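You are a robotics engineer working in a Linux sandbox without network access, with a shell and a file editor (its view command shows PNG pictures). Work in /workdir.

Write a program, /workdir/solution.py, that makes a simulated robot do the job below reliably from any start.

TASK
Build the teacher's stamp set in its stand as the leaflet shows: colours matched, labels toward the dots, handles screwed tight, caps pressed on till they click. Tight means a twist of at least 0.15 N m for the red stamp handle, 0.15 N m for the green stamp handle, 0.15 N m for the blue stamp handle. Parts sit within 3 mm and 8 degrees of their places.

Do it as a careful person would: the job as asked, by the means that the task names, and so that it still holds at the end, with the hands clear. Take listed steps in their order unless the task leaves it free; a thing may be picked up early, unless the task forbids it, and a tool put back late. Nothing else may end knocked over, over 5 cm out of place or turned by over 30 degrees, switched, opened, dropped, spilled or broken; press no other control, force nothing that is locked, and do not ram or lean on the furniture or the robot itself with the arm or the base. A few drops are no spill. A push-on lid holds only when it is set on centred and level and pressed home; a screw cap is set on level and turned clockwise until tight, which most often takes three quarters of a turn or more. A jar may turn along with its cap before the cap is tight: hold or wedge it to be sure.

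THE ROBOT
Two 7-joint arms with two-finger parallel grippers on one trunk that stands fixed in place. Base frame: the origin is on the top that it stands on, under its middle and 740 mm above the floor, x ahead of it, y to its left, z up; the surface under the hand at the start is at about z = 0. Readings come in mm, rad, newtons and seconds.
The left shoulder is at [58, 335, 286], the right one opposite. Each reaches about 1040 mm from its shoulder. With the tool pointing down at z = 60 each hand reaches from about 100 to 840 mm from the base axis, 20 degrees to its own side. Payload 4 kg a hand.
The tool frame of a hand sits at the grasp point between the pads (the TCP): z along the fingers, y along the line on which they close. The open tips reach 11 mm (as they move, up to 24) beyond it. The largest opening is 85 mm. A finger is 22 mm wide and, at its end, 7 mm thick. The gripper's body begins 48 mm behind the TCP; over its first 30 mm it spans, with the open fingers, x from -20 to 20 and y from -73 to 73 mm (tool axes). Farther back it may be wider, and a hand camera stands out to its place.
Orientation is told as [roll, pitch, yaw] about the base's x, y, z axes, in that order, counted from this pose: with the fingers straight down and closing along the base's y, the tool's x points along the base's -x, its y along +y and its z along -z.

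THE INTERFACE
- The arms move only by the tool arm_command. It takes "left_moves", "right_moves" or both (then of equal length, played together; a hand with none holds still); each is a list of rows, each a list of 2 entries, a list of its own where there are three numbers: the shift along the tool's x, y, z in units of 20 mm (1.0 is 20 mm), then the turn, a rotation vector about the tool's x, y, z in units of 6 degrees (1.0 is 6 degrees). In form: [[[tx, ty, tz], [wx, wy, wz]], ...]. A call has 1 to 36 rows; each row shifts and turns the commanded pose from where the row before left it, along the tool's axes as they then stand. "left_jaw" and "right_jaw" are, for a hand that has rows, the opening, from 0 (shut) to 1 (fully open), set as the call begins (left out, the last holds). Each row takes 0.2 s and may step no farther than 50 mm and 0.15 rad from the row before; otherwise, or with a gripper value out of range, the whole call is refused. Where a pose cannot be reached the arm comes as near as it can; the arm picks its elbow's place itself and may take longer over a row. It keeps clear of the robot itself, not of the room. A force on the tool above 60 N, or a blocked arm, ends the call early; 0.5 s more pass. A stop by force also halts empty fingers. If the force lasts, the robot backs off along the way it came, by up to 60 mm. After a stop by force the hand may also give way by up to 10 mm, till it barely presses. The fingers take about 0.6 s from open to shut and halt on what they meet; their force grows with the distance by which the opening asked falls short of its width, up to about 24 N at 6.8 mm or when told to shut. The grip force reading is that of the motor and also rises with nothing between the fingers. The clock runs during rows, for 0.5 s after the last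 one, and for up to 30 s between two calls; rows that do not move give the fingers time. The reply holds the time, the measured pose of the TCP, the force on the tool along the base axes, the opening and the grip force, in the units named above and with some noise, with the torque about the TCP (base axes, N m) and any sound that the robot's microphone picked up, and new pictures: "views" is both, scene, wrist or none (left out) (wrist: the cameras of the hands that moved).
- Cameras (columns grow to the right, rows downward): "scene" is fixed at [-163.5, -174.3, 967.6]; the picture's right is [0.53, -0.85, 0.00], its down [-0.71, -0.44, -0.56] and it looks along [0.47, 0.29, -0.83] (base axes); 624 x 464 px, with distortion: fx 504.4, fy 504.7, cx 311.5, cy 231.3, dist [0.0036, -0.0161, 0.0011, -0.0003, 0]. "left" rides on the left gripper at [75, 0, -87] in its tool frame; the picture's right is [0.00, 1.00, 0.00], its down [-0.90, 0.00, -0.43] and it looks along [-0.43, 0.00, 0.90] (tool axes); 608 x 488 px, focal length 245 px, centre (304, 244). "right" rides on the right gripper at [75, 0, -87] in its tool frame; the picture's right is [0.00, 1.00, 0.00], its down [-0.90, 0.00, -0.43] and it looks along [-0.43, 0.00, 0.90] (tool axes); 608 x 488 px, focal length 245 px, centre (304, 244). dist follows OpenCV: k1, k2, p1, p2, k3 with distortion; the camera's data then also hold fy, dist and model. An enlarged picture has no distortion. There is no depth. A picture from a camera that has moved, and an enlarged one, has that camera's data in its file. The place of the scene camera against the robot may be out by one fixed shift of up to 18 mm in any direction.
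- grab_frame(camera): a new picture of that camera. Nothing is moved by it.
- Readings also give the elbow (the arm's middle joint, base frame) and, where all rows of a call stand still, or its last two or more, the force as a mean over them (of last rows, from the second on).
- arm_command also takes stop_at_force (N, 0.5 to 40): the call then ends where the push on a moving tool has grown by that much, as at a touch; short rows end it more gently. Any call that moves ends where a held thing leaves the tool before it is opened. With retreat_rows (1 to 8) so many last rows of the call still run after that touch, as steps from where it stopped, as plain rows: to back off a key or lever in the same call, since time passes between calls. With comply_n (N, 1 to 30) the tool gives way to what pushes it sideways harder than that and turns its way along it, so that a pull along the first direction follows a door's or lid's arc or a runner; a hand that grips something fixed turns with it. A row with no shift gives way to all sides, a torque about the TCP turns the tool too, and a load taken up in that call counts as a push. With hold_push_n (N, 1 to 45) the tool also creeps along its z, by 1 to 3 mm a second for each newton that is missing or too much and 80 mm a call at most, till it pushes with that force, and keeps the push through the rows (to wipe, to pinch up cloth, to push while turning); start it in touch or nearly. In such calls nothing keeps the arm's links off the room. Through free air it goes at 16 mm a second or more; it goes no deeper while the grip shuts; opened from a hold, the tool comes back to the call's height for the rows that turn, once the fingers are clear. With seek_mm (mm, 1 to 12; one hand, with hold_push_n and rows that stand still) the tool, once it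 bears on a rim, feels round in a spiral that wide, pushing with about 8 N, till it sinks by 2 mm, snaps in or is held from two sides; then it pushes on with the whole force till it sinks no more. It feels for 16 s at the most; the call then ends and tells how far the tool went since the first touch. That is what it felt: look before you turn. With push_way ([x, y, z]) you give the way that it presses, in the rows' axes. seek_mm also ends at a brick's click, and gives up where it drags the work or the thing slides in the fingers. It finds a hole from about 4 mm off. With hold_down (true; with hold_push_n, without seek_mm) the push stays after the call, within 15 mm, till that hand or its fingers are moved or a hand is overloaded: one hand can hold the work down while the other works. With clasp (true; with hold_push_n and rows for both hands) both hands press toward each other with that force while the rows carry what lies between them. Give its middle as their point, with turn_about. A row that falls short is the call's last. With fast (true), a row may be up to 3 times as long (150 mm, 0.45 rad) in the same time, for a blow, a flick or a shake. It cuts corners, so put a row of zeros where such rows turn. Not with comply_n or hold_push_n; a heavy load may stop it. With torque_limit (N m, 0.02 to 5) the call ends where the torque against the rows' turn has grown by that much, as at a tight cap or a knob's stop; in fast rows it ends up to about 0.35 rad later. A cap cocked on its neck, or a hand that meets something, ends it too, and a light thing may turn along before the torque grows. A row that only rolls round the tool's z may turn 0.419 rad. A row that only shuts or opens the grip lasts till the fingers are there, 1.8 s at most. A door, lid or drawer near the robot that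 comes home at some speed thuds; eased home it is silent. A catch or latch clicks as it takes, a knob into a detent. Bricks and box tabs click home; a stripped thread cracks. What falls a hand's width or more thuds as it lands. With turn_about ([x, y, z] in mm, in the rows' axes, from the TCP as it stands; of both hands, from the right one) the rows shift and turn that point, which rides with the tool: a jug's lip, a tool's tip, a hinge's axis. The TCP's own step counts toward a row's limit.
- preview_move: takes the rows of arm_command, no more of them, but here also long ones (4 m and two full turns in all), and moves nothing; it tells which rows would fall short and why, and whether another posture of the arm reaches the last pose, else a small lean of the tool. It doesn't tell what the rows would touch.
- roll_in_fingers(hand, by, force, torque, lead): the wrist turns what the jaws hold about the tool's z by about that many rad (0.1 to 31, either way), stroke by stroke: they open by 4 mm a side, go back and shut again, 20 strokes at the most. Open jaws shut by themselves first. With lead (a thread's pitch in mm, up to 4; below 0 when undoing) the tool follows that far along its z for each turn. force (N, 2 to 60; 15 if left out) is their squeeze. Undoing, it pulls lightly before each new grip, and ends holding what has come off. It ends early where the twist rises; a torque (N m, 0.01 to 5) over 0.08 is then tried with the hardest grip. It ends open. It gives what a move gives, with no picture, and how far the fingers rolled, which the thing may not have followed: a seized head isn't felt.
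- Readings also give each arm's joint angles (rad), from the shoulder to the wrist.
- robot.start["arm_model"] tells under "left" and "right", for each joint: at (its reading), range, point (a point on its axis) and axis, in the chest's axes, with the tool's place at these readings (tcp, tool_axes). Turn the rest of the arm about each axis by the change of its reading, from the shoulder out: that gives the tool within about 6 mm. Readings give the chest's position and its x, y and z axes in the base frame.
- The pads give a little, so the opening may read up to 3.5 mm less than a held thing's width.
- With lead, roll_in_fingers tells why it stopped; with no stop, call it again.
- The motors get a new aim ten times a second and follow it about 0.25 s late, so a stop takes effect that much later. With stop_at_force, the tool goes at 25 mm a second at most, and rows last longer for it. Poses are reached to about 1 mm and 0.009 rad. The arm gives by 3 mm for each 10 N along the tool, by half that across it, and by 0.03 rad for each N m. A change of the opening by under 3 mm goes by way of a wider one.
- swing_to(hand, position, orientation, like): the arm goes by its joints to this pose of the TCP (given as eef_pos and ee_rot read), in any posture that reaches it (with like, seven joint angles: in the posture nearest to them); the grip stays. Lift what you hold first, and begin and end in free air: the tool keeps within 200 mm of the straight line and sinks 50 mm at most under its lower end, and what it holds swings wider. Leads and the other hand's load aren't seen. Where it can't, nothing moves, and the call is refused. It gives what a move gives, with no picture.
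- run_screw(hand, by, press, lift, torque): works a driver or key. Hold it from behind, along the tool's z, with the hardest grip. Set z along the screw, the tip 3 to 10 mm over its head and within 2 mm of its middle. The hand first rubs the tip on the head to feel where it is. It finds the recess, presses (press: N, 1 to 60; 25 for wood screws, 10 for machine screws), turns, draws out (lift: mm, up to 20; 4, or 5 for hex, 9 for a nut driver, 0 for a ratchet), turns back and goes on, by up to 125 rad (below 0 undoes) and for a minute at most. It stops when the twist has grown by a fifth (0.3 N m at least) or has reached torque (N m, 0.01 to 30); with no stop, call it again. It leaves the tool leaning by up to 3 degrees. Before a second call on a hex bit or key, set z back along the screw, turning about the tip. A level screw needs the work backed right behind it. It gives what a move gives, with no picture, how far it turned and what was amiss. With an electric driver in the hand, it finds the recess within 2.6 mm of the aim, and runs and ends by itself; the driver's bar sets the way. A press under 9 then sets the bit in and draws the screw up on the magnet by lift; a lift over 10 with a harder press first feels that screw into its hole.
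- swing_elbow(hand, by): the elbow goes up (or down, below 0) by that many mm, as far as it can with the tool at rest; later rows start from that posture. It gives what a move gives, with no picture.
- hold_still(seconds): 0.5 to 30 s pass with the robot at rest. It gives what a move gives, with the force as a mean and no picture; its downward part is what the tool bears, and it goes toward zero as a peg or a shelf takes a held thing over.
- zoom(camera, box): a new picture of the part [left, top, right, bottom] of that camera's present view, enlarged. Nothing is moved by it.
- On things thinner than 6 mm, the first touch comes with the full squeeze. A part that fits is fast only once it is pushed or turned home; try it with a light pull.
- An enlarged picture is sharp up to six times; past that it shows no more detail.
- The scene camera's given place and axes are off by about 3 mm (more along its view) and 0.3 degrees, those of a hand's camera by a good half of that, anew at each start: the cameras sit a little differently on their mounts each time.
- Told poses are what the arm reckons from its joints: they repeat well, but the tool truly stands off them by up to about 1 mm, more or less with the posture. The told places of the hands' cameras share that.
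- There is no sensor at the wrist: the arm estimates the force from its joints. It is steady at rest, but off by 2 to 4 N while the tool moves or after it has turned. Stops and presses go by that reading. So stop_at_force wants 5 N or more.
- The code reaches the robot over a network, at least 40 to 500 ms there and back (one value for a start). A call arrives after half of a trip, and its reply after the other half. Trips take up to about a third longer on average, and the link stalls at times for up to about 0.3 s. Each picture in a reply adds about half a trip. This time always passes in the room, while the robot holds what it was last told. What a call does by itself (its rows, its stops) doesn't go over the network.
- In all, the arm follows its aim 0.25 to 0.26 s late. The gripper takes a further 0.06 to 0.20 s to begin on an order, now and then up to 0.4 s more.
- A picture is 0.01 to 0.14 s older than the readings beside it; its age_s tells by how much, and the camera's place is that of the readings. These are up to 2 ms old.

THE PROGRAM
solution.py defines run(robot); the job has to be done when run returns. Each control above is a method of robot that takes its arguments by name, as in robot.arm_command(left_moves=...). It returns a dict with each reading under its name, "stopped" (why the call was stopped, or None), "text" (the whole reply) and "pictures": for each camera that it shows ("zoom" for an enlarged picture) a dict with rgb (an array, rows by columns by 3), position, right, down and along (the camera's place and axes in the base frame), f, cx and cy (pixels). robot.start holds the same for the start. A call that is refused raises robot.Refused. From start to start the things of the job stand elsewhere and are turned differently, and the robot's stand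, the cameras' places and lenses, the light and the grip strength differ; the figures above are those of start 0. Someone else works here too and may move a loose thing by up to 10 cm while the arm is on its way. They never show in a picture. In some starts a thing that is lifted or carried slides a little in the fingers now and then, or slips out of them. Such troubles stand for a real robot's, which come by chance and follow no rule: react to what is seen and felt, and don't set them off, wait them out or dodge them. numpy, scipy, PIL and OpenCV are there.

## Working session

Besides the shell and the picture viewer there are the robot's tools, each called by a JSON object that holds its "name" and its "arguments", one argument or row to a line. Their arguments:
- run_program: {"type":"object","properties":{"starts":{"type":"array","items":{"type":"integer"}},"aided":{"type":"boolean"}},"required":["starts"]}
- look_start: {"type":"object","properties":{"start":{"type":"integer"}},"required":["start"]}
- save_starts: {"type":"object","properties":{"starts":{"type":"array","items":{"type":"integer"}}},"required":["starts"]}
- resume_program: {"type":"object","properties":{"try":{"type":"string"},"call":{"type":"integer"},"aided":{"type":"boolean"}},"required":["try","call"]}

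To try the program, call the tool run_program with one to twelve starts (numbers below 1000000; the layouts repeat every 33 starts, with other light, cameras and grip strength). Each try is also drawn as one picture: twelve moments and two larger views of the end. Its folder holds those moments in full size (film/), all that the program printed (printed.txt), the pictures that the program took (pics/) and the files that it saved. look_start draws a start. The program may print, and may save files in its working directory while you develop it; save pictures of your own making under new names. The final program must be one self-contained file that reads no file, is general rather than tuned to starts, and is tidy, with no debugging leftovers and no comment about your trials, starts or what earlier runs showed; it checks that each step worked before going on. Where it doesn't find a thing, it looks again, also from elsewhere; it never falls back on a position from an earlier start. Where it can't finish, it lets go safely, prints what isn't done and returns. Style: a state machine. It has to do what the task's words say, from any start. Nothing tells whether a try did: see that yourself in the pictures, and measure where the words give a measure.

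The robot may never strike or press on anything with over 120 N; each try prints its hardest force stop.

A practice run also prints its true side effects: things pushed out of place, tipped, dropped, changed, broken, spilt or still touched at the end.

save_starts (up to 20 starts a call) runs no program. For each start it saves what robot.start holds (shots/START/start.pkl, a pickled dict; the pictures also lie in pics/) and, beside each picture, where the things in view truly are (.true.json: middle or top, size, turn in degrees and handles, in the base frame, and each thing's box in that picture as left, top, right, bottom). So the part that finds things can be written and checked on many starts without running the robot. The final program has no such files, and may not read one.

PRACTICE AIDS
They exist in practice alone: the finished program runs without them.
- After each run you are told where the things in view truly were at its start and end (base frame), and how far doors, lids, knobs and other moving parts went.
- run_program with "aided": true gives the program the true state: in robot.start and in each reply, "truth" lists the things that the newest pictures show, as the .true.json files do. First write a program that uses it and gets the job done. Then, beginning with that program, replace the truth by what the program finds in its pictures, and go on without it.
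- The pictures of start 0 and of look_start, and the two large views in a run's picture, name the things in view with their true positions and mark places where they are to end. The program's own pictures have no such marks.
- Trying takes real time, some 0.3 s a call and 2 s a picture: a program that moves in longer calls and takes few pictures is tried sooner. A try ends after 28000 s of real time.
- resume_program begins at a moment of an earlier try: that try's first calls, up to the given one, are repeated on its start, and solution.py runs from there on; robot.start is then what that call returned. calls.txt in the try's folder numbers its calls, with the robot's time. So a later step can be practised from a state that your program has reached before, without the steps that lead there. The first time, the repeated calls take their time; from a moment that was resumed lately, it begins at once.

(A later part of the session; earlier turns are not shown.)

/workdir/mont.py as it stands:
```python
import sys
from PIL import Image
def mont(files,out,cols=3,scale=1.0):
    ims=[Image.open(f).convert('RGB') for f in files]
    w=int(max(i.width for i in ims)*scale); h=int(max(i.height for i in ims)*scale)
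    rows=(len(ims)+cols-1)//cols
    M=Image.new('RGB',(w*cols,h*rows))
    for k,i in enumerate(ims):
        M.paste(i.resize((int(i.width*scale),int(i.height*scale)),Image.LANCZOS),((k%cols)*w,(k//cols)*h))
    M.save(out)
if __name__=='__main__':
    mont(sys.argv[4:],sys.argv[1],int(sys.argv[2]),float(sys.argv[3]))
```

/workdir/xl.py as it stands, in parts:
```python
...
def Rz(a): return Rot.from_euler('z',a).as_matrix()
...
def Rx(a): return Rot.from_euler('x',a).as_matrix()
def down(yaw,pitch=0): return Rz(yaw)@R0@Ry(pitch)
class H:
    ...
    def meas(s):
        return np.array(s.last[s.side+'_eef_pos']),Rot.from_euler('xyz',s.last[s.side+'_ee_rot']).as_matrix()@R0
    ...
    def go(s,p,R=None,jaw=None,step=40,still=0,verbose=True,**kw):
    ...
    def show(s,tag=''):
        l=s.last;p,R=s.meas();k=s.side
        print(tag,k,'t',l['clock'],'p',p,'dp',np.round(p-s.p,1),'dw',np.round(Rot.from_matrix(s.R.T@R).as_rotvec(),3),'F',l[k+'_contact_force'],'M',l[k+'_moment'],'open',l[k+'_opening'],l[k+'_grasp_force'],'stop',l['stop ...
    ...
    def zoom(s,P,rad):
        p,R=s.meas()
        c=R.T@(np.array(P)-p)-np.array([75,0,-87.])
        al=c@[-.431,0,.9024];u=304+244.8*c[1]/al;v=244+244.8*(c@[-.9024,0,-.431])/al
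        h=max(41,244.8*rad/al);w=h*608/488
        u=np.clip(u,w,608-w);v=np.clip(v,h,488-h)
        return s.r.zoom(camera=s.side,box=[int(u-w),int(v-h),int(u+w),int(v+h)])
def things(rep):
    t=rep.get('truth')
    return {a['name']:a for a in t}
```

```bash
cd /workdir; R=$(ls -d runs/* | tail -1); ls $R; cut -c1-330 $R/log.txt $R/*/log.txt 2>/dev/null| sed 's/dp \[[^]]*\] dw \[[^]]*\]//; s/stop None {}//'
```

```text
calls.txt
film
film.png
log.txt
pics
printed.txt
solution.py
go right t 3.2 p [562.1  41.5 171.2]  F [2.5, -1.1, 0.6] M [0.01, 0.42, -0.03] open 50.4 0.1 
go right t 6.1 p [561.9  42.4  34.7]  F [1.6, -2.5, 1.2] M [0.23, 0.23, 0.06] open 50.4 0.0 
go right t 7.7 p [562.   42.3  34.6]  F [0.2, -1.6, 0.4] M [0.06, 0.1, 0.13] open 30.0 34.8 
go right t 9.1 p [561.4  42.2 170.6]  F [1.5, -1.9, -0.6] M [0.21, 0.19, -0.07] open 30.0 35.1 
go right t 11.5 p [456.1  61.1 170.5]  F [-0.4, -0.8, -0.1] M [0.09, -0.01, -0.1] open 30.0 34.6 
go right t 13.3 p [456.5  61.6  69.8]  F [-0.5, -1.6, 1.0] M [0.15, -0.01, 0.04] open 30.0 34.5 
   TRUE ('green stamp die', [457.0, 62.0, 56.0], -179.0, 0, [35.0, 76.0])
go right t 15.0 p [456.1  61.2  64.6]  F [-0.9, -0.2, 0.3] M [-0.04, -0.06, -0.04] open 30.0 34.4 stop stopped in row 5 (right hand): the force on the tool changed by as much as was asked; the commanded pose now lies on the row's line, as far along as the tool got {}
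   TEXT ["right joints allow a turn about the tool's z of: [6.109, -1.396]", "stopped in row 5 (right hand): the force on the tool changed by as much as was asked; the commanded pose now lies on the row's line, as far along as the tool got"]
   TRUE ('green stamp die', [457.0, 62.0, 51.0], -179.0, 0, [30.0, 71.0])
go right t 23.8 p [455.   57.6  56.4]  F [0.0, -0.5, 0.5] M [0.06, 0.0, 0.03] open 30.0 34.2 stop stopped in row 5 (right hand): it sank and bears again, or is held from two sides; the commanded pose is now the measured one {'the right tool went since the first touch': [-1.3, -3.6, -7
   TEXT ["right joints allow a turn about the tool's z of: [6.109, -1.396]", 'the right tool went since the first touch: [-1.3, -3.6, -7.9]', 'stopped in row 5 (right hand): it sank and bears again, or is held from two sides; the commanded pose is now the measured one']
   TRUE ('green stamp die', [456.0, 59.0, 43.0], -179.0, 0, [22.0, 63.0])
go right t 25.3 p [455.   57.7  56.3]  F [0.2, -0.2, -0.5] M [0.05, 0.0, 0.0] open 40.0 0.0 
go right t 27.3 p [456.2  61.1 169.1]  F [0.3, -0.1, -0.1] M [-0.04, 0.0, 0.06] open 40.0 0.1 
   TRUE ('green stamp die', [456.0, 59.0, 43.0], -179.0, 0, [22.0, 63.0])
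go right t 29.9 p [ 669.6 -149.8  168.4]  F [0.7, -0.2, -0.8] M [-0.06, 0.04, -0.17] open 58.0 0.1 
go right t 33.0 p [ 668.8 -148.9   27.5]  F [1.1, -0.2, 0.3] M [-0.04, 0.06, -0.05] open 58.0 0.0 
go right t 34.8 p [ 668.8 -148.9   27.5]  F [0.9, 0.0, 0.0] M [-0.08, 0.06, -0.04] open 37.9 34.8 
go right t 36.2 p [ 669.  -148.6  170.4]  F [1.1, -0.2, -1.3] M [0.0, 0.13, -0.19] open 37.9 35.0 
go right t 38.7 p [455.7  60.9 170.4]  F [0.4, 0.6, -0.4] M [-0.1, 0.02, -0.01] open 37.9 34.9 
go right t 40.1 p [456.1  60.6  96.1]  F [-0.8, -0.6, -0.8] M [0.05, -0.21, -0.02] open 37.9 34.8 
   TRUE ('green stamp mount', [457.0, 61.0, 78.0], 1.0, 0, [68.0, 88.0])
go right t 42.1 p [456.5  60.9  85.8]  F [0.5, 0.7, 1.5] M [-0.1, 0.2, 0.08] open 37.9 35.0 stop stopped in row 6 (right hand): the force on the tool changed by as much as was asked; the commanded pose now lies on the row's line, as far along as the tool got {}
   TEXT ["right joints allow a turn about the tool's z of: [6.109, -1.396]", "stopped in row 6 (right hand): the force on the tool changed by as much as was asked; the commanded pose now lies on the row's line, as far along as the tool got"]
   TRUE ('green stamp mount', [458.0, 62.0, 68.0], 1.0, 0, [58.0, 77.0])
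go right t 48.0 p [454.1  58.3  61.9]  F [-0.3, 1.9, 0.7] M [-0.28, 0.05, 0.12] open 37.9 34.7 stop stopped in row 5 (right hand): it sank and bears again, or is held from two sides; the commanded pose is now the measured one {'the right tool went since the first touch': [-2.7, -2.
   TEXT ["right joints allow a turn about the tool's z of: [6.109, -1.396]", 'the right tool went since the first touch: [-2.7, -2.8, -23.9]', 'stopped in row 5 (right hand): it sank and bears again, or is held from two sides; the commanded pose is now the measured one']
   TRUE ('green stamp mount', [455.0, 59.0, 44.0], 1.0, 0, [34.0, 53.0])
go right t 49.7 p [454.2  58.4  61.8]  F [0.1, 2.0, -0.5] M [-0.28, 0.09, 0.11] open 48.4 0.1 
go right t 51.1 p [456.2  61.1 169.7]  F [0.7, 1.6, 0.2] M [-0.12, 0.08, -0.04] open 48.4 0.2 
   TRUE ('green stamp mount', [455.0, 59.0, 44.0], 1.0, 0, [34.0, 53.0])
go right t 54.2 p [264.5  -3.5 169.8]  F [3.4, 0.5, 0.5] M [-0.12, 0.42, 0.02] open 48.4 0.2 
go right t 56.2 p [264.3  -3.4  60.3]  F [2.2, 0.1, 0.6] M [-0.09, 0.26, -0.07] open 48.4 0.1 
go right t 58.0 p [264.3  -3.4  60.4]  F [2.1, 0.4, 0.7] M [-0.11, 0.24, -0.07] open 28.8 34.9 
go right t 59.2 p [263.7  -3.3 171. ]  F [2.3, 0.8, -1.1] M [-0.2, 0.34, -0.02] open 28.8 34.3 
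go right t 62.4 p [456.5  61.1 169.8]  F [-0.4, 0.8, 0.7] M [-0.16, -0.03, -0.03] open 28.8 34.9 
go right t 63.5 p [456.1  61.  119.9]  F [0.8, 1.5, 0.7] M [-0.3, 0.26, -0.05] open 28.4 35.4 
   TRUE ('green stamp handle', [458.0, 62.0, 92.0], 62.0, 0, [66.0, 118.0])
go right t 65.0 p [456.5  61.3 116.8]  F [0.3, -1.2, 1.2] M [0.25, 0.02, 0.1] open 28.4 35.2 stop stopped in row 4 (right hand): the force on the tool changed by as much as was asked; the commanded pose now lies on the row's line, as far along as the tool got {}
   TEXT ["right joints allow a turn about the tool's z of: [6.109, -1.396]", "stopped in row 4 (right hand): the force on the tool changed by as much as was asked; the commanded pose now lies on the row's line, as far along as the tool got"]
   TRUE ('green stamp handle', [458.0, 62.0, 89.0], 62.0, 0, [63.0, 115.0])
go right t 69.9 p [453.7  60.4 109.9]  F [0.7, -1.0, 1.6] M [0.08, 0.04, 0.08] open 28.4 34.6 stop stopped in row 5 (right hand): it sank and bears again, or is held from two sides; the commanded pose is now the measured one {'the right tool went since the first touch': [-2.6, -1.0, -
   TEXT ["right joints allow a turn about the tool's z of: [6.109, -1.396]", 'the right tool went since the first touch: [-2.6, -1.0, -6.7]', 'stopped in row 5 (right hand): it sank and bears again, or is held from two sides; the commanded pose is now the measured one']
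   TRUE ('green stamp handle', [456.0, 61.0, 82.0], 62.0, 1, [56.0, 109.0])
go right t 71.2 p [454.2  60.1 109.5]  F [0.1, -3.2, 3.7] M [0.04, -0.09, 0.1] open 28.4 34.9 
   TEXT ["right joints allow a turn about the tool's z of: [5.76, -1.745]"]
   TRUE ('green stamp handle', [456.0, 60.0, 82.0], 40.0, 0, [56.0, 108.0])
go right t 72.4 p [454.5  60.3 109.5]  F [1.6, -1.6, 5.7] M [0.12, 0.1, 0.14] open 28.4 34.8 
   TEXT ["right joints allow a turn about the tool's z of: [5.236, -2.094]"]
   TRUE ('green stamp handle', [456.0, 60.0, 82.0], 17.0, 0, [56.0, 108.0])
go right t 73.6 p [454.8  60.4 109.5]  F [2.3, -1.4, 4.9] M [0.11, 0.19, 0.17] open 28.4 34.6 
   TEXT ["right joints allow a turn about the tool's z of: [4.887, -2.618]"]
   TRUE ('green stamp handle', [456.0, 60.0, 82.0], -6.0, 0, [56.0, 108.0])
go right t 74.8 p [455.8  61.  109.3]  F [3.4, -1.9, 3.3] M [0.13, -0.1, 0.03] open 28.4 35.0 
   TEXT ["right joints allow a turn about the tool's z of: [4.538, -2.967]"]
   TRUE ('green stamp handle', [456.0, 60.0, 82.0], -29.0, 0, [56.0, 108.0])
go right t 76.0 p [456.2  60.7 109.4]  F [5.4, -1.9, 4.6] M [0.17, 0.17, 0.04] open 28.4 34.9 
   TEXT ["right joints allow a turn about the tool's z of: [4.189, -3.316]"]
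   TRUE ('green stamp handle', [455.0, 60.0, 82.0], -52.0, 0, [56.0, 108.0])
go right t 77.2 p [457.   60.6 109.4]  F [5.0, -2.0, 5.9] M [-0.09, 0.23, 0.11] open 28.4 35.1 
   TEXT ["right joints allow a turn about the tool's z of: [3.665, -3.665]"]
   TRUE ('green stamp handle', [456.0, 60.0, 81.0], -75.0, 0, [55.0, 108.0])
go right t 78.3 p [457.   60.1 109.4]  F [6.9, -3.4, 4.6] M [0.01, 0.18, 0.08] open 28.4 34.6 
   TEXT ["right joints allow a turn about the tool's z of: [3.316, -4.189]"]
   TRUE ('green stamp handle', [455.0, 60.0, 81.0], -98.0, 0, [55.0, 108.0])
go right t 79.7 p [457.   58.7 109.4]  F [6.7, -4.4, 5.2] M [0.01, 0.34, 0.08] open 28.4 34.8 
   TEXT ["right joints allow a turn about the tool's z of: [2.967, -4.538]"]
   TRUE ('green stamp handle', [455.0, 60.0, 81.0], -121.0, 1, [55.0, 108.0])
go right t 81.0 p [456.9  58.8 109.4]  F [5.4, -4.7, 5.5] M [-0.08, 0.11, 0.14] open 28.4 35.3 
   TEXT ["right joints allow a turn about the tool's z of: [2.443, -4.887]"]
   TRUE ('green stamp handle', [455.0, 60.0, 81.0], -144.0, 1, [55.0, 108.0])
go right t 82.2 p [456.1  58.7 109.2]  F [4.5, -4.4, 5.2] M [-0.1, 0.23, -0.04] open 28.4 34.4 
   TEXT ["right joints allow a turn about the tool's z of: [2.094, -5.411]"]
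   TRUE ('green stamp handle', [455.0, 61.0, 82.0], -167.0, 1, [55.0, 108.0])
go right t 83.4 p [455.6  58.5 109.2]  F [5.8, -4.1, 4.2] M [0.06, 0.33, 0.04] open 28.4 35.1 
   TEXT ["right joints allow a turn about the tool's z of: [1.745, -5.76]"]
   TRUE ('green stamp handle', [455.0, 61.0, 82.0], 170.0, 1, [55.0, 108.0])
go right t 84.6 p [455.8  59.3 109.4]  F [3.1, -3.7, 5.1] M [0.11, 0.08, -0.04] open 28.4 34.6 
   TEXT ["right joints allow a turn about the tool's z of: [1.222, -6.109]"]
   TRUE ('green stamp handle', [456.0, 61.0, 81.0], 147.0, 2, [55.0, 108.0])
roll right t 143.2 p [455.6  58.3 109. ]  F [2.2, -1.5, -0.7] M [0.19, 0.29, -0.12] open 42.0 0.0 stop None {'fingers rolled': 12.008, 'strokes': 5}
   TEXT ['fingers rolled: 12.008', 'strokes: 5']
   TRUE ('green stamp handle', [456.0, 59.0, 79.0], 180.0, 0, [53.0, 105.0])
roll right t 168.9 p [455.7  57.8 109. ]  F [3.3, -1.9, -0.3] M [0.2, 0.43, 0.03] open 42.0 0.0 stop the twist at the wrist rose to the torque asked for {'fingers rolled': 2.251, 'strokes': 4}
   TEXT ['fingers rolled: 2.251', 'strokes: 4', 'stopped: the twist at the wrist rose to the torque asked for']
   TRUE ('green stamp handle', [456.0, 59.0, 79.0], 35.0, 0, [53.0, 105.0])
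go right t 170.1 p [455.7  57.8 109. ]  F [3.5, -1.8, -0.1] M [0.21, 0.45, 0.03] open 39.2 0.0 
go right t 171.1 p [456.3  60.4 169.8]  F [1.9, -2.2, -0.3] M [0.33, 0.14, -0.01] open 39.2 0.0 
   TRUE ('green stamp handle', [456.0, 59.0, 79.0], 35.0, 0, [53.0, 105.0])
```

```bash
cd /workdir
cat > solution.py <<'E'
import sys; sys.path.insert(0,'/workdir')
from xl import *
def run(robot):
    sys.stdout=open('log.txt','w',buffering=1)
    h=H(robot,'right')
    sy=np.radians(1)
    def tr(*ns):
        T=things(h.last)
        return [(t['centre'],t['yaw'],t['tilt'],t['foot_top_z']) for t in (T.get(n) for n in ns) if t]
    def extra():
        print('   TEXT',[l for l in h.last['text'].split('\n') if not l.startswith(('left_','right_','right joints','chest','clock'))])
    Q=np.array([455.6,58.3,0])
    h.go(Q+[0,0,170],down(-1.5),verbose=False)
    h.go(Q+[0,0,106],step=20,still=2,verbose=False)
    h.go(h.p,jaw=0,still=4)
    y=-1.5
    def turn(d):
        nonlocal y
        y+=d
        h.go(h.p,down(y),still=5,verbose=False)
        print('%.3f'%y,h.last['right_ee_rot'][2],h.last['right_moment'],h.last['right_contact_force'],[t[1] for t in tr('green stamp handle','green stamp mount','stamp stand')],h.last['stopped'],[k for k in h.last if 'sound' in k])
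        return h.last['right_moment'][2]
    m0=turn(0)
    for k in range(22):
        m=turn(-.02)
        if abs(m-m0)>.36: break
    for k in range(16): turn(.02)
    for k in range(4): turn(.1)
    h.last=robot.roll_in_fingers(hand='right',by=3,force=20,torque=.25,lead=1); h.show('roll'); extra(); print(tr('green stamp handle','green stamp mount','stamp stand'))
    h.p,h.R=h.meas()
    h.go(Q+[0,0,170],down(0),jaw=.55,verbose=False)
    h.go([255,-116,170],verbose=False); h.go([254.5,-116.5,26.5],step=20,still=1,verbose=False); h.go(h.p,jaw=0,still=3)
    h.go([255,-116,170],verbose=False,views='wrist');h.go(Q+[0,0,170],verbose=False);h.go(Q+[0,0,137],step=10,views='wrist'); print(tr('green picture cap'))
    h.zoom(Q+[0,0,110],35)
    for k in range(26):
        h.go(h.p-[0,0,1],still=3,verbose=False); l=h.last
        print(h.p[2],l['right_eef_pos'],l['right_contact_force'],tr('green picture cap'),l['stopped'],[x for x in l['text'].split('\n') if not x.startswith(('left_','right_','right joints','chest','clock'))])
        if l['right_contact_force'][2]>35: break
    h.zoom(Q+[0,0,110],35)
    h.go(h.p,jaw=.5,still=2); h.go(Q+[0,0,170]); h.zoom(Q+[0,0,90],45); print(tr('green picture cap','green stamp handle'))
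E
```

```text
(no output)
```

{"name": "resume_program", "arguments": {
  "try": "006_start5",
  "call": 53,
  "aided": true
}}

```text
start 5: the program ran to its end; ended at 305 s after 76 calls; force stops 0; side effects: none; picture: runs/007_start5/film.png
truly, at the start (base frame, mm): stamp stand middle [415.0, 7.0, 15.0], turned 1.0 degrees; red stamp die middle [770.0, 229.0, 21.0], turned -89.0 degrees; red stamp mount middle [581.0, -78.0, 10.0], turned -36.0 degrees; green stamp die middle [562.0, 42.0, 21.0], turned 111.0 degrees; green stamp mount middle [669.0, -149.0, 10.0], turned -70.0 degrees; blue stamp die middle [666.0, 18.0, 25.0], turned 27.0 degrees; blue stamp mount middle [548.0, 124.0, 10.0], turned -104.0 degrees; small ink pad middle [91.0, 232.0, 11.0], turned -22.0 degrees; red stamp handle middle [278.0, 51.0, 34.0], turned -23.0 degrees; red picture cap middle [221.0, 77.0, 14.0], turned 149.0 degrees; green stamp handle middle [264.0, -4.0, 34.0], turned -31.0 degrees; green picture cap middle [255.0, -116.0, 6.0], turned -123.0 degrees; blue stamp handle middle [87.0, -5.0, 16.0], turned 89.0 degrees; blue picture cap middle [189.0, -116.0, 6.0], turned -76.0 degrees; stamp set leaflet middle [469.0, 291.0, 133.0], turned 0.0 degrees; handle board middle [211.0, 38.0, 10.0], turned -1.0 degrees
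truly, at the end (base frame, mm): stamp stand middle [415.0, 7.0, 15.0], turned 1.0 degrees; red stamp die middle [770.0, 229.0, 21.0], turned -89.0 degrees; red stamp mount middle [581.0, -78.0, 10.0], turned -36.0 degrees; green stamp die middle [456.0, 59.0, 43.0], turned -179.0 degrees; green stamp mount middle [456.0, 60.0, 43.0], turned 1.0 degrees; blue stamp die middle [666.0, 18.0, 25.0], turned 27.0 degrees; blue stamp mount middle [548.0, 124.0, 10.0], turned -104.0 degrees; small ink pad middle [91.0, 232.0, 11.0], turned -22.0 degrees; red stamp handle middle [278.0, 51.0, 34.0], turned -23.0 degrees; red picture cap middle [221.0, 77.0, 14.0], turned 149.0 degrees; green stamp handle middle [456.0, 59.0, 79.0], turned 34.0 degrees; green picture cap middle [456.0, 59.0, 105.0], turned -123.0 degrees; blue stamp handle middle [87.0, -5.0, 16.0], turned 89.0 degrees; blue picture cap middle [189.0, -116.0, 6.0], turned -76.0 degrees; stamp set leaflet middle [469.0, 291.0, 133.0], turned 0.0 degrees; handle board middle [211.0, 38.0, 10.0], turned -1.0 degrees
```

```bash
cd /workdir; R=$(ls -d runs/* | tail -1); cut -c1-230 $R/log.txt | sed 's/dp \[[^]]*\] dw \[[^]]*\]//; s/stop None {}//; s/None \[\]//'
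```

```text
go right t 177.2 p [455.4  58.9 105.9]  F [1.9, -0.8, 0.5] M [0.26, 0.1, 0.02] open 28.8 34.9 
-1.500 -1.498 [0.27, 0.16, 0.02] [2.0, -1.0, 0.5] [35.0, 1.0, 1.0] 
-1.520 -1.513 [0.32, 0.15, 0.02] [2.0, -2.4, 0.1] [35.0, 0.0, 1.0] 
-1.540 -1.532 [0.17, 0.1, 0.09] [2.0, -0.3, -0.7] [33.0, -1.0, 1.0] 
-1.560 -1.552 [0.08, 0.15, 0.26] [1.5, -0.7, 2.0] [32.0, -1.0, 1.0] 
-1.580 -1.569 [0.16, 0.25, 0.28] [2.6, -0.9, -0.1] [31.0, -1.0, 1.0] 
-1.600 -1.588 [0.15, 0.2, 0.21] [2.2, -1.2, 2.8] [30.0, -1.0, 1.0] 
-1.620 -1.606 [0.17, 0.0, 0.26] [4.3, 0.7, 0.0] [29.0, -1.0, 1.0] 
-1.640 -1.627 [0.17, 0.02, 0.32] [2.1, -1.0, 1.5] [28.0, -1.0, 1.0] 
-1.660 -1.648 [0.18, 0.11, 0.31] [2.5, -1.2, -0.5] [27.0, -1.0, 1.0] 
-1.680 -1.667 [0.28, 0.06, 0.34] [2.9, -1.8, 2.4] [26.0, -1.0, 1.0] 
-1.700 -1.686 [0.29, -0.02, 0.37] [2.1, -1.6, 0.8] [25.0, -1.0, 1.0] 
-1.720 -1.709 [0.09, -0.02, 0.31] [1.1, -1.1, 1.7] [24.0, -1.0, 1.0] 
-1.740 -1.726 [0.2, 0.09, 0.36] [3.4, -0.8, 1.6] [23.0, -1.0, 1.0] 
-1.760 -1.744 [0.15, 0.04, 0.44] [2.9, -0.6, 1.6] [22.0, -1.0, 1.0] 
-1.740 -1.742 [0.11, 0.1, 0.14] [3.8, 0.7, 0.6] [22.0, -1.0, 1.0] 
-1.720 -1.724 [0.17, 0.13, 0.0] [2.2, -0.5, 2.3] [23.0, 0.0, 1.0] 
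-1.700 -1.703 [0.05, 0.27, -0.03] [2.9, 0.5, 3.2] [24.0, 1.0, 1.0] 
-1.680 -1.682 [0.14, 0.23, -0.04] [2.8, -1.0, 2.1] [25.0, 2.0, 1.0] 
-1.660 -1.668 [0.15, 0.16, -0.22] [2.4, -0.8, 0.1] [26.0, 3.0, 1.0] 
-1.640 -1.649 [0.22, 0.15, -0.28] [2.3, -1.0, 1.7] [26.0, 3.0, 1.0] 
-1.620 -1.63 [0.18, -0.04, -0.21] [3.5, 0.7, -0.5] [27.0, 3.0, 1.0] 
-1.600 -1.607 [0.22, 0.24, -0.21] [3.2, -0.9, 1.6] [27.0, 3.0, 1.0] 
-1.580 -1.588 [0.21, 0.18, -0.18] [2.2, -1.1, -0.3] [27.0, 3.0, 1.0] 
-1.560 -1.571 [0.11, 0.05, -0.26] [2.8, -2.7, -0.2] [28.0, 3.0, 1.0] 
-1.540 -1.55 [0.12, 0.11, -0.3] [1.4, -0.4, -0.9] [29.0, 3.0, 1.0] 
-1.520 -1.529 [0.28, 0.2, -0.26] [1.9, -1.8, -0.9] [30.0, 3.0, 1.0] 
-1.500 -1.508 [0.15, 0.08, -0.32] [1.2, -1.0, 0.1] [31.0, 3.0, 1.0] 
-1.480 -1.489 [0.15, 0.1, -0.29] [1.1, -1.2, 0.1] [32.0, 3.0, 1.0] 
-1.460 -1.47 [0.08, 0.14, -0.3] [1.3, -0.8, -0.9] [33.0, 3.0, 1.0] 
-1.440 -1.445 [0.25, 0.19, -0.32] [1.4, -1.8, -0.6] [34.0, 3.0, 1.0] 
-1.340 -1.346 [0.25, 0.18, -0.23] [1.4, -1.3, 0.0] [40.0, 3.0, 1.0] 
-1.240 -1.243 [0.2, 0.22, -0.16] [2.1, -1.4, -1.2] [46.0, 3.0, 1.0] 
-1.140 -1.14 [0.02, 0.2, -0.07] [1.8, -0.1, -1.3] [52.0, 3.0, 1.0] 
-1.040 -1.042 [0.17, 0.1, -0.01] [1.9, -1.2, -0.3] [58.0, 3.0, 1.0] 
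roll right t 249.8 p [455.8  58.5 105.9]  F [2.4, -0.9, -0.7] M [0.17, 0.36, 0.11] open 42.4 0.1 stop the twist at the wrist rose to the torque asked for {'fingers rolled': 0.209, 'strokes
   TEXT ['fingers rolled: 0.209', 'strokes: 2', 'stopped: the twist at the wrist rose to the torque asked for']
[([456.0, 59.0, 79.0], 36.0, 0, [53.0, 105.0]), ([455.0, 60.0, 43.0], 3.0, 0, [34.0, 53.0]), ([415.0, 7.0, 15.0], 1.0, 0, [0.0, 30.0])]
go right t 258.7 p [ 253.2 -116.4   26.6]  F [-0.3, 0.2, -0.8] M [-0.07, -0.12, 0.08] open 26.0 34.5 
go right t 265.0 p [455.5  58.5 137.3]  F [-0.7, -0.4, -1.1] M [0.16, -0.19, 0.17] open 26.0 34.7 
[([457.0, 59.0, 117.0], -123.0, 0, [111.0, 123.0])]
136.0 [455.7, 58.3, 136.0] [-0.2, -0.1, -0.8] [([457.0, 59.0, 116.0], -123.0, 0, [110.0, 122.0])] 
135.0 [455.6, 58.4, 134.7] [-0.6, 0.4, -0.2] [([457.0, 59.0, 115.0], -123.0, 0, [109.0, 121.0])] 
134.0 [455.6, 58.2, 133.6] [-0.2, -0.2, 0.6] [([457.0, 59.0, 114.0], -123.0, 0, [108.0, 120.0])] 
133.0 [455.4, 58.2, 132.8] [-0.4, -0.6, 0.5] [([457.0, 59.0, 113.0], -123.0, 0, [107.0, 119.0])] 
132.0 [455.5, 58.5, 131.7] [0.0, -0.6, 0.2] [([457.0, 59.0, 111.0], -123.0, 0, [105.0, 117.0])] 
131.0 [455.8, 58.2, 130.7] [-0.1, -0.5, 0.4] [([457.0, 59.0, 110.0], -123.0, 0, [104.0, 116.0])] 
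130.0 [455.7, 58.3, 129.7] [0.2, -0.3, 0.4] [([457.0, 59.0, 109.0], -123.0, 0, [103.0, 115.0])] 
129.0 [455.5, 58.3, 128.4] [0.3, -0.6, 1.4] [([457.0, 59.0, 108.0], -123.0, 0, [102.0, 114.0])] 
128.0 [455.6, 58.3, 128.5] [0.2, -0.9, 0.8] [([457.0, 59.0, 108.0], -123.0, 0, [102.0, 114.0])] 
127.0 [455.4, 58.2, 126.7] [0.0, -1.3, 0.1] [([457.0, 59.0, 106.0], -123.0, 0, [100.0, 112.0])] 
126.0 [455.4, 58.4, 126.6] [0.0, -1.2, 2.5] [([457.0, 59.0, 106.0], -123.0, 0, [100.0, 112.0])] 
125.0 [455.4, 58.3, 126.6] [-0.3, -1.1, 2.9] [([457.0, 59.0, 106.0], -123.0, 0, [100.0, 112.0])] 
124.0 [455.5, 58.5, 126.5] [-0.2, -1.2, 4.9] [([457.0, 59.0, 106.0], -123.0, 0, [100.0, 112.0])] 
123.0 [455.3, 58.4, 126.5] [0.7, -0.5, 6.3] [([457.0, 59.0, 106.0], -123.0, 0, [100.0, 112.0])] 
122.0 [455.5, 58.9, 126.1] [-1.2, -1.5, 7.8] [([457.0, 60.0, 106.0], -123.0, 0, [100.0, 112.0])] 
121.0 [455.4, 59.1, 126.1] [-0.4, -0.9, 9.4] [([457.0, 60.0, 106.0], -123.0, 0, [100.0, 112.0])] 
120.0 [455.4, 58.7, 125.2] [-1.4, -1.3, 9.1] [([457.0, 59.0, 105.0], -123.0, 0, [99.0, 111.0])] None ['heard: snap']
119.0 [455.5, 58.9, 125.2] [-2.5, -2.1, 10.9] [([457.0, 60.0, 105.0], -123.0, 0, [99.0, 111.0])] 
118.0 [455.4, 58.9, 125.2] [-2.4, -1.9, 12.4] [([457.0, 60.0, 105.0], -123.0, 0, [99.0, 111.0])] 
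117.0 [455.5, 59.1, 125.2] [-3.5, -2.4, 14.2] [([457.0, 60.0, 105.0], -123.0, 0, [99.0, 111.0])] 
116.0 [455.4, 59.2, 125.2] [-2.9, -2.8, 15.6] [([457.0, 60.0, 105.0], -123.0, 0, [99.0, 111.0])] 
115.0 [455.4, 59.2, 125.2] [-2.8, -3.1, 17.2] [([457.0, 60.0, 105.0], -123.0, 0, [99.0, 111.0])] 
114.0 [455.3, 59.2, 125.2] [-3.2, -3.3, 19.3] [([457.0, 60.0, 105.0], -123.0, 0, [99.0, 111.0])] 
113.0 [455.3, 59.2, 125.2] [-3.6, -3.7, 21.3] [([457.0, 60.0, 105.0], -123.0, 0, [99.0, 111.0])] 
112.0 [455.3, 59.3, 125.2] [-4.4, -4.5, 22.8] [([457.0, 60.0, 105.0], -123.0, 0, [99.0, 111.0])] 
111.0 [455.5, 59.5, 124.5] [-4.6, -4.1, 23.5] [([457.0, 60.0, 105.0], -123.0, 0, [99.0, 111.0])] 
go right t 303.4 p [455.9  59.5 124.4]  F [-0.6, -0.3, 0.0] M [0.09, -0.21, 0.2] open 42.8 0.0 
go right t 304.4 p [455.1  58.2 169.8]  F [0.1, -1.1, 0.0] M [0.22, -0.04, 0.09] open 42.8 0.0 
[([456.0, 59.0, 105.0], -123.0, 0, [99.0, 111.0]), ([456.0, 59.0, 79.0], 34.0, 0, [53.0, 105.0])]
```

```bash
cd /workdir
python3 mont.py v/a.png 3 .9 shots/{20,22,8}/pics/000_{scene,left,right}.png
```

```text
(no output)
```

View /workdir/v/a.png

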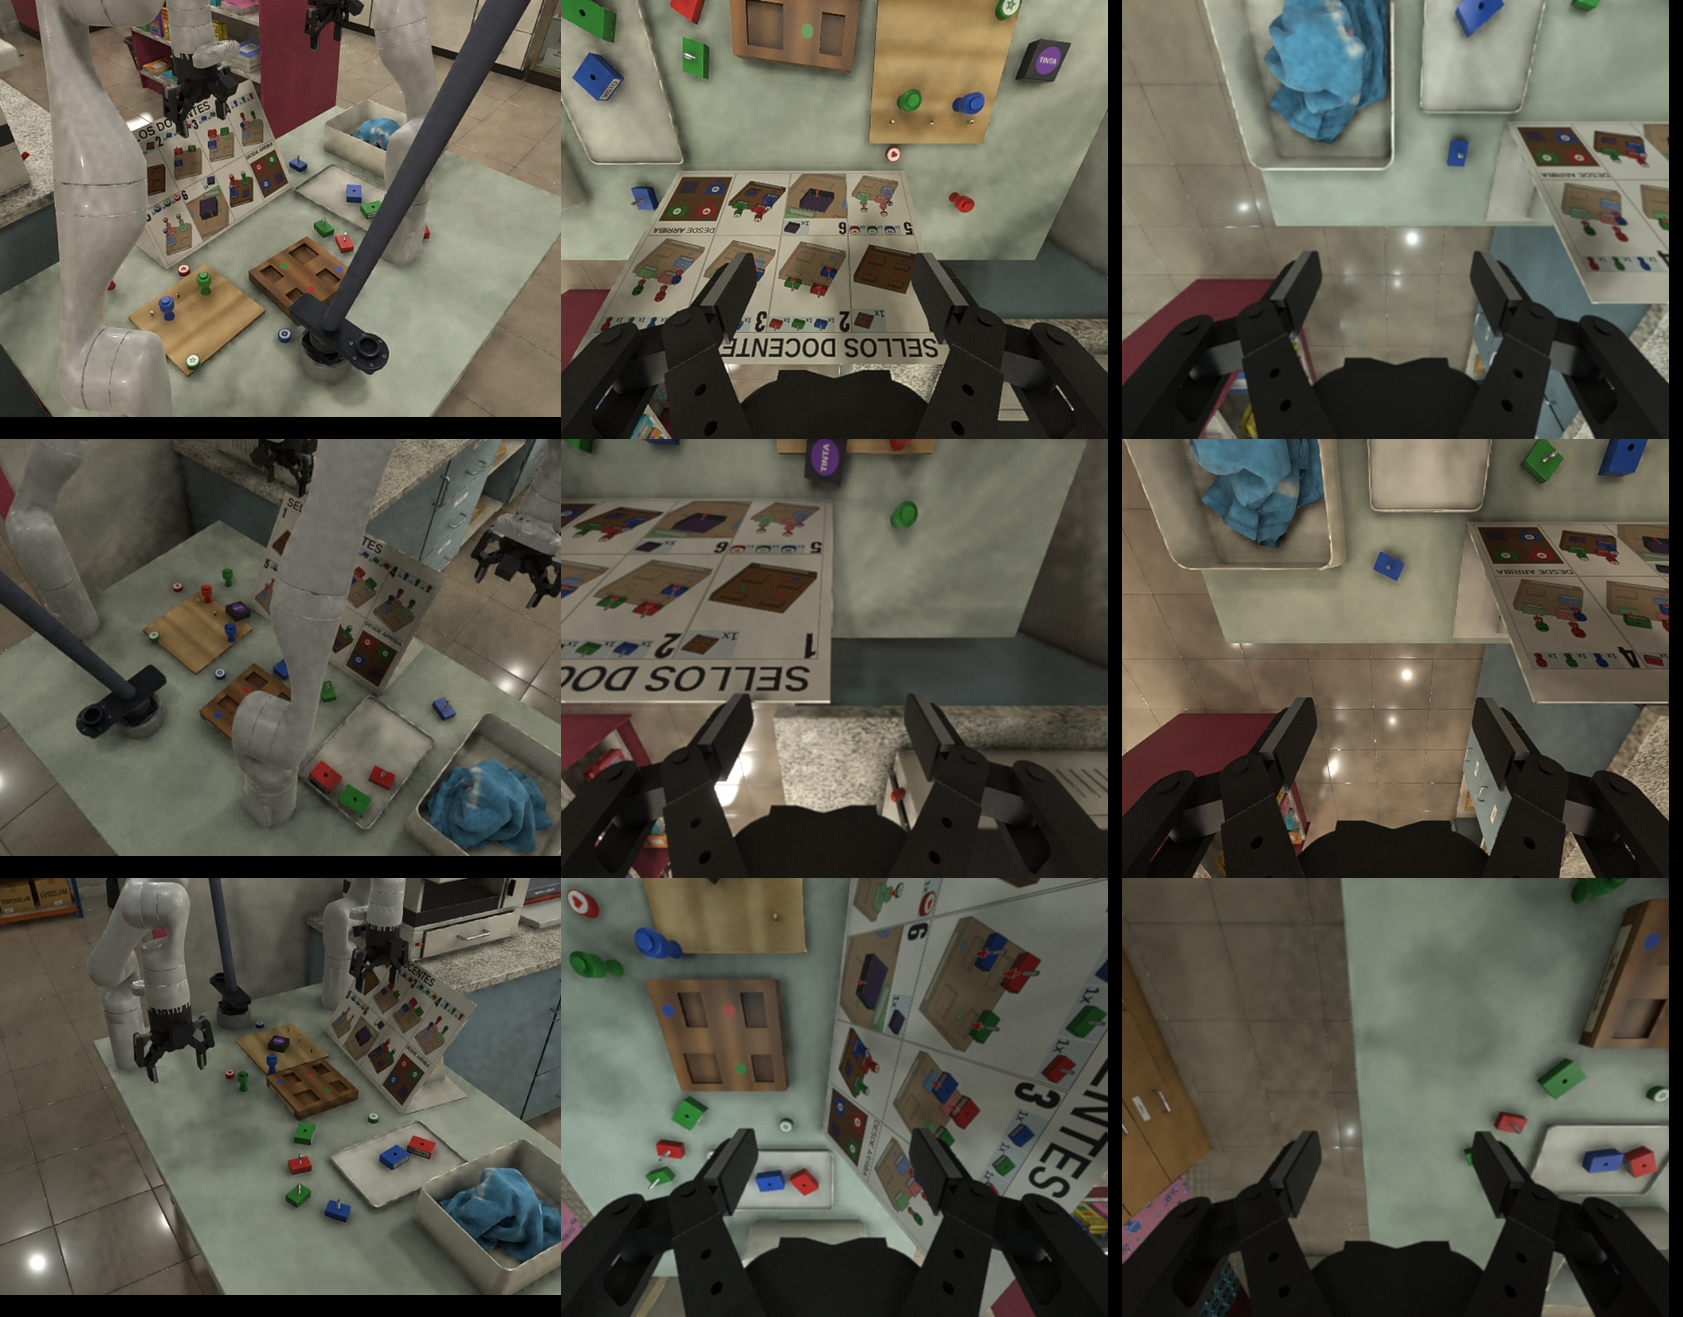

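```bash
cd /workdir
cat > solution.py <<'E'
import sys,time; sys.path.insert(0,'/workdir')
from xl import *
def run(robot):
    sys.stdout=open('log.txt','w',buffering=1)
    h=H(robot,'right'); L=H(robot,'left')
    t0=time.time()
    L.go([400,250,480],down(0))
    Rh=Rx(np.pi/2)@down(0)
    h.go([330,-60,250],down(0)); h.go([330,-40,200],Rh)
    # left camera straight down over the right hand
    def cam_over(C,yaw):
        R=down(yaw,-np.radians(25.5))
        L.go(np.array(C)-R@[75,0,-87],R,still=2)
    cam_over([320,-100,700],-np.pi/2); L.zoom([320,-110,200],150)
    print(L.pic if 0 else '', time.time()-t0)
    h.go(h.p,Rh@Rz(np.pi/2),still=2); L.zoom([320,-110,200],150)
    h.go(h.p,jaw=40/85,still=3); L.zoom([320,-110,200],150)
    h.go(h.p,Rh@Rz(np.pi*1.5/2),still=2);h.go(h.p,Rh@Rz(np.pi),still=2);h.go(h.p,Rh@Rz(np.pi*1.5),still=2); L.zoom([320,-110,200],150)
    h.go(h.p,Rh@Rz(np.pi*.75));h.go(h.p,Rh); h.go([330,-60,250],down(0))
    L.go([400,330,480],down(0))
    # fine corrections
    tp=np.array([400,0,120.]); tR=down(-1.)
    h.go(tp,tR)
    for k in range(5):
        p,R=h.meas(); print('err',np.round(p-tp,1),np.round(Rot.from_matrix(R@tR.T).as_rotvec(),4))
        h.go(h.p+(tp-p),tR@R.T@h.R,verbose=False)
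    for k in range(8):
        h.go(h.p-[0,0,5],verbose=False,still=k%2); p,R=h.meas(); print('err',np.round(p-tp,1),np.round(Rot.from_matrix(R@tR.T).as_rotvec(),4))
    h.go([300,-100,250],down(-1.5));h.go([300,-100,250],down(-3.14),views='wrist');h.go([300,-20,250],down(-3.14),views='wrist'); h.go([300,-20,180],down(-3.14),views='wrist')
    for P,y in (([60,0,30],-2.),([30,110,25],-2.),([30,110,25],-4),([91,232,30],-2),([91,232,30],-4),([87,-5,25],-1.57),([87,-5,25],-3.14),([87,-5,25],-4.71),([160,-330,30],-3.14)):
        rows=h.rows([P[0],P[1],180],down(y),step=100,turn=.5); p0,R0_=h.p,h.R; h.p,h.R=np.array([P[0],P[1],180.]),down(y); rows+=h.rows(P,down(y)); h.p,h.R=p0,R0_
        t1=time.time(); print(P,y,len(rows),robot.preview_move(right_moves=rows)['text'],time.time()-t1)
    print(time.time()-t0,h.last['clock'])
E
```

```text
(no output)
```

{"name": "run_program", "arguments": {
  "starts": [5]
}}

```text
start 5: the program ran to its end; ended at 62 s after 44 calls; force stops 0; side effects: none; picture: runs/008_start5/film.png
truly, at the start (base frame, mm): stamp stand middle [415.0, 7.0, 15.0], turned 1.0 degrees; red stamp die middle [770.0, 229.0, 21.0], turned -89.0 degrees; red stamp mount middle [581.0, -78.0, 10.0], turned -36.0 degrees; green stamp die middle [562.0, 42.0, 21.0], turned 111.0 degrees; green stamp mount middle [669.0, -149.0, 10.0], turned -70.0 degrees; blue stamp die middle [666.0, 18.0, 25.0], turned 27.0 degrees; blue stamp mount middle [548.0, 124.0, 10.0], turned -104.0 degrees; small ink pad middle [91.0, 232.0, 11.0], turned -22.0 degrees; red stamp handle middle [278.0, 51.0, 34.0], turned -23.0 degrees; red picture cap middle [221.0, 77.0, 14.0], turned 149.0 degrees; green stamp handle middle [264.0, -4.0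, 34.0], turned -31.0 degrees; green picture cap middle [255.0, -116.0, 6.0], turned -123.0 degrees; blue stamp handle middle [87.0, -5.0, 16.0], turned 89.0 degrees; blue picture cap middle [189.0, -116.0, 6.0], turned -76.0 degrees; stamp set leaflet middle [469.0, 291.0, 133.0], turned 0.0 degrees; handle board middle [211.0, 38.0, 10.0], turned -1.0 degrees
truly, at the end (base frame, mm): stamp stand middle [415.0, 7.0, 15.0], turned 1.0 degrees; red stamp die middle [770.0, 229.0, 21.0], turned -89.0 degrees; red stamp mount middle [581.0, -78.0, 10.0], turned -36.0 degrees; green stamp die middle [562.0, 42.0, 21.0], turned 111.0 degrees; green stamp mount middle [669.0, -149.0, 10.0], turned -70.0 degrees; blue stamp die middle [666.0, 18.0, 25.0], turned 27.0 degrees; blue stamp mount middle [548.0, 124.0, 10.0], turned -104.0 degrees; small ink pad middle [91.0, 232.0, 11.0], turned -22.0 degrees; red stamp handle middle [278.0, 51.0, 34.0], turned -23.0 degrees; red picture cap middle [221.0, 77.0, 14.0], turned 149.0 degrees; green stamp handle middle [264.0, -4.0, 34.0], turned -31.0 degrees; green picture cap middle [255.0, -116.0, 6.0], turned -123.0 degrees; blue stamp handle middle [87.0, -5.0, 16.0], turned 89.0 degrees; blue picture cap middle [189.0, -116.0, 6.0], turned -76.0 degrees; handle board middle [211.0, 38.0, 10.0], turned -1.0 degrees; stamp set leaflet middle [469.0, 291.0, 133.0], turned 0.0 degrees
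```

```bash
cd /workdir; R=$(ls -d runs/* | tail -1); cut -c1-400 $R/log.txt | sed 's/F \[.*M \[[^]]*\]//; s/stop None {}//; s/None \[\]//'; python3 mont.py v/a.png 3 1 $R/pics/*zoom.png $(ls $R/pics/*right.png | tail -2)
```

```text
go left t 2.0 p [400.1 250.2 480.5] dp [0.1 0.2 0.5] dw [-0.002 -0.005 -0.   ]  open 85.3 0.1 
go right t 3.4 p [329.4 -59.5 250. ] dp [-0.6  0.5  0. ] dw [ 0.002 -0.002  0.001]  open 85.3 0.1 
go right t 6.6 p [330.1 -39.7 199.8] dp [ 0.1  0.3 -0.2] dw [-0.007  0.002  0.   ]  open 85.3 0.1 
go left t 10.8 p [344.6 -65.7 599.2] dp [ 24.6 139.4 -54.6] dw [-0.115  0.103 -0.473]  open 85.3 0.0 
 9.269299983978271
go right t 14.3 p [329.8 -39.3 199.8] dp [-0.2  0.7 -0.2] dw [ 0.002 -0.     0.   ]  open 85.3 0.1 
go right t 16.2 p [329.9 -39.4 199.7] dp [-0.1  0.6 -0.3] dw [ 0.002 -0.     0.   ]  open 40.5 0.1 
go right t 18.6 p [330.1 -39.5 200.1] dp [0.1 0.5 0.1] dw [ 0.003 -0.001 -0.002]  open 40.5 0.0 
go right t 20.8 p [330.4 -39.8 200.1] dp [0.4 0.2 0.1] dw [-0.004 -0.004 -0.002]  open 40.5 0.0 
go right t 24.2 p [329.9 -39.4 200.3] dp [-0.1  0.6  0.3] dw [ 0.002 -0.001 -0.001]  open 40.5 0.1 
go right t 28.3 p [330.2 -39.8 199.8] dp [ 0.2  0.2 -0.2] dw [0.003 0.003 0.001]  open 40.5 0.0 
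go right t 32.3 p [330.4 -39.7 199.8] dp [ 0.4  0.3 -0.2] dw [-0.002  0.002 -0.003]  open 40.5 0.0 
go right t 35.3 p [330.4 -57.4 245.8] dp [ 0.4  2.6 -4.2] dw [-0.154 -0.004  0.003]  open 40.5 0.1 
go left t 40.5 p [154.1 456.8 485.6] dp [-245.9  126.8    5.6] dw [-0.094  0.106 -0.473]  open 85.3 0.0 
go right t 42.6 p [399.7  21.6 126.1] dp [-0.3 21.6  6.1] dw [-0.081  0.129 -0.003]  open 40.5 0.1 
err [-0.3 21.6  6.1] [0.1527 0.0014 0.0027]
err [ 0.9  1.4 -2.3] [ 0.0055 -0.0012 -0.002 ]
err [ 0.1 -0.5 -0.1] [-0.0021 -0.0061 -0.002 ]
err [ 0.5 -0.7 -0.1] [-0.0002  0.0058 -0.004 ]
err [-0.4  0.4 -0.1] [ 0.0041 -0.0009  0.007 ]
err [-0.5  0.7 -4.9] [-0.0044 -0.0005 -0.    ]
err [-0.6  0.8 -9.9] [-0.0044 -0.0005 -0.    ]
err [ -0.5   2.9 -14.7] [-0.0044 -0.0005 -0.    ]
err [ -0.5   2.8 -20.1] [-0.0044 -0.0005 -0.    ]
err [ -0.9   3.9 -24.4] [-0.0044 -0.0005 -0.    ]
err [ -0.9   4.8 -30.1] [-0.0044 -0.0005 -0.    ]
err [ -0.8   4.9 -34.6] [-0.0055  0.0012 -0.    ]
err [ -0.3   5.7 -39.4] [-0.0044 -0.0005 -0.    ]
go right t 55.8 p [299.2 -97.6 239.4] dp [ -0.8   2.4 -10.6] dw [-0.016  0.159  0.004]  open 40.5 0.0 
go right t 58.8 p [299.7 -97.6 239.6] dp [ -0.3   2.4 -10.4] dw [ 0.161  0.002 -0.   ]  open 40.5 0.0 
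go right t 59.8 p [300.5 -18.4 252. ] dp [0.5 1.6 2. ] dw [ 0.153 -0.    -0.004]  open 40.5 0.1 
go right t 60.9 p [299.5  -7.3 182.8] dp [-0.5 12.7  2.8] dw [ 0.155 -0.002 -0.004]  open 40.5 0.1 
[60, 0, 30] -2.0 7 right hand would fall short: row 7 (row 7: the arm would meet the robot's body; short by 35.0 mm and 0.0 rad; no clear posture reaches the last pose from here) 0.5391390323638916
[30, 110, 25] -2.0 7 every row is in reach 0.1843271255493164
[30, 110, 25] -4 7 every row is in reach 0.21100473403930664
[91, 232, 30] -2 8 right hand would fall short: row 4, 5, 6, 7, 8 (row 4: the arm would meet the other arm; short by 46.0 mm and 0.157 rad; no clear posture reaches the last pose from here) 0.5261669158935547
[91, 232, 30] -4 8 right hand would fall short: row 4, 5, 6, 7, 8 (row 4: the arm would meet the other arm; short by 32.0 mm and 0.087 rad; no clear posture reaches the last pose from here; it does with the tool turned by [0.349, -0.384, -0.052] rad about the base axes) 0.5201184749603271
[87, -5, 25] -1.57 8 right hand would fall short: row 8 (row 8: the arm would meet the robot's body; short by 25.0 mm and 0.0 rad; no clear posture reaches the last pose from here; it does with the tool turned by [0.0, 0.262, 0.035] rad about the base axes) 0.46135473251342773
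[87, -5, 25] -3.14 7 every row is in reach 0.1769263744354248
[87, -5, 25] -4.71 8 right hand would fall short: row 8 (row 8: the arm would meet the robot's body; short by 25.0 mm and 0.0 rad; no clear posture reaches the last pose from here; it does with the tool turned by [-0.262, 0.0, 0.0] rad about the base axes) 0.4543275833129883
[160, -330, 30] -3.14 8 right hand would fall short: row 3, 4, 5, 6, 7, 8 (row 3: joint 4 at its end (1 is at the shoulder); short by 31.0 mm and 0.0 rad; no clear posture reaches the last pose from here; it does with the tool turned by [-0.367, 0.367, 0.052] rad about the base axes) 0.40733933448791504
54.93002390861511 60.9
```

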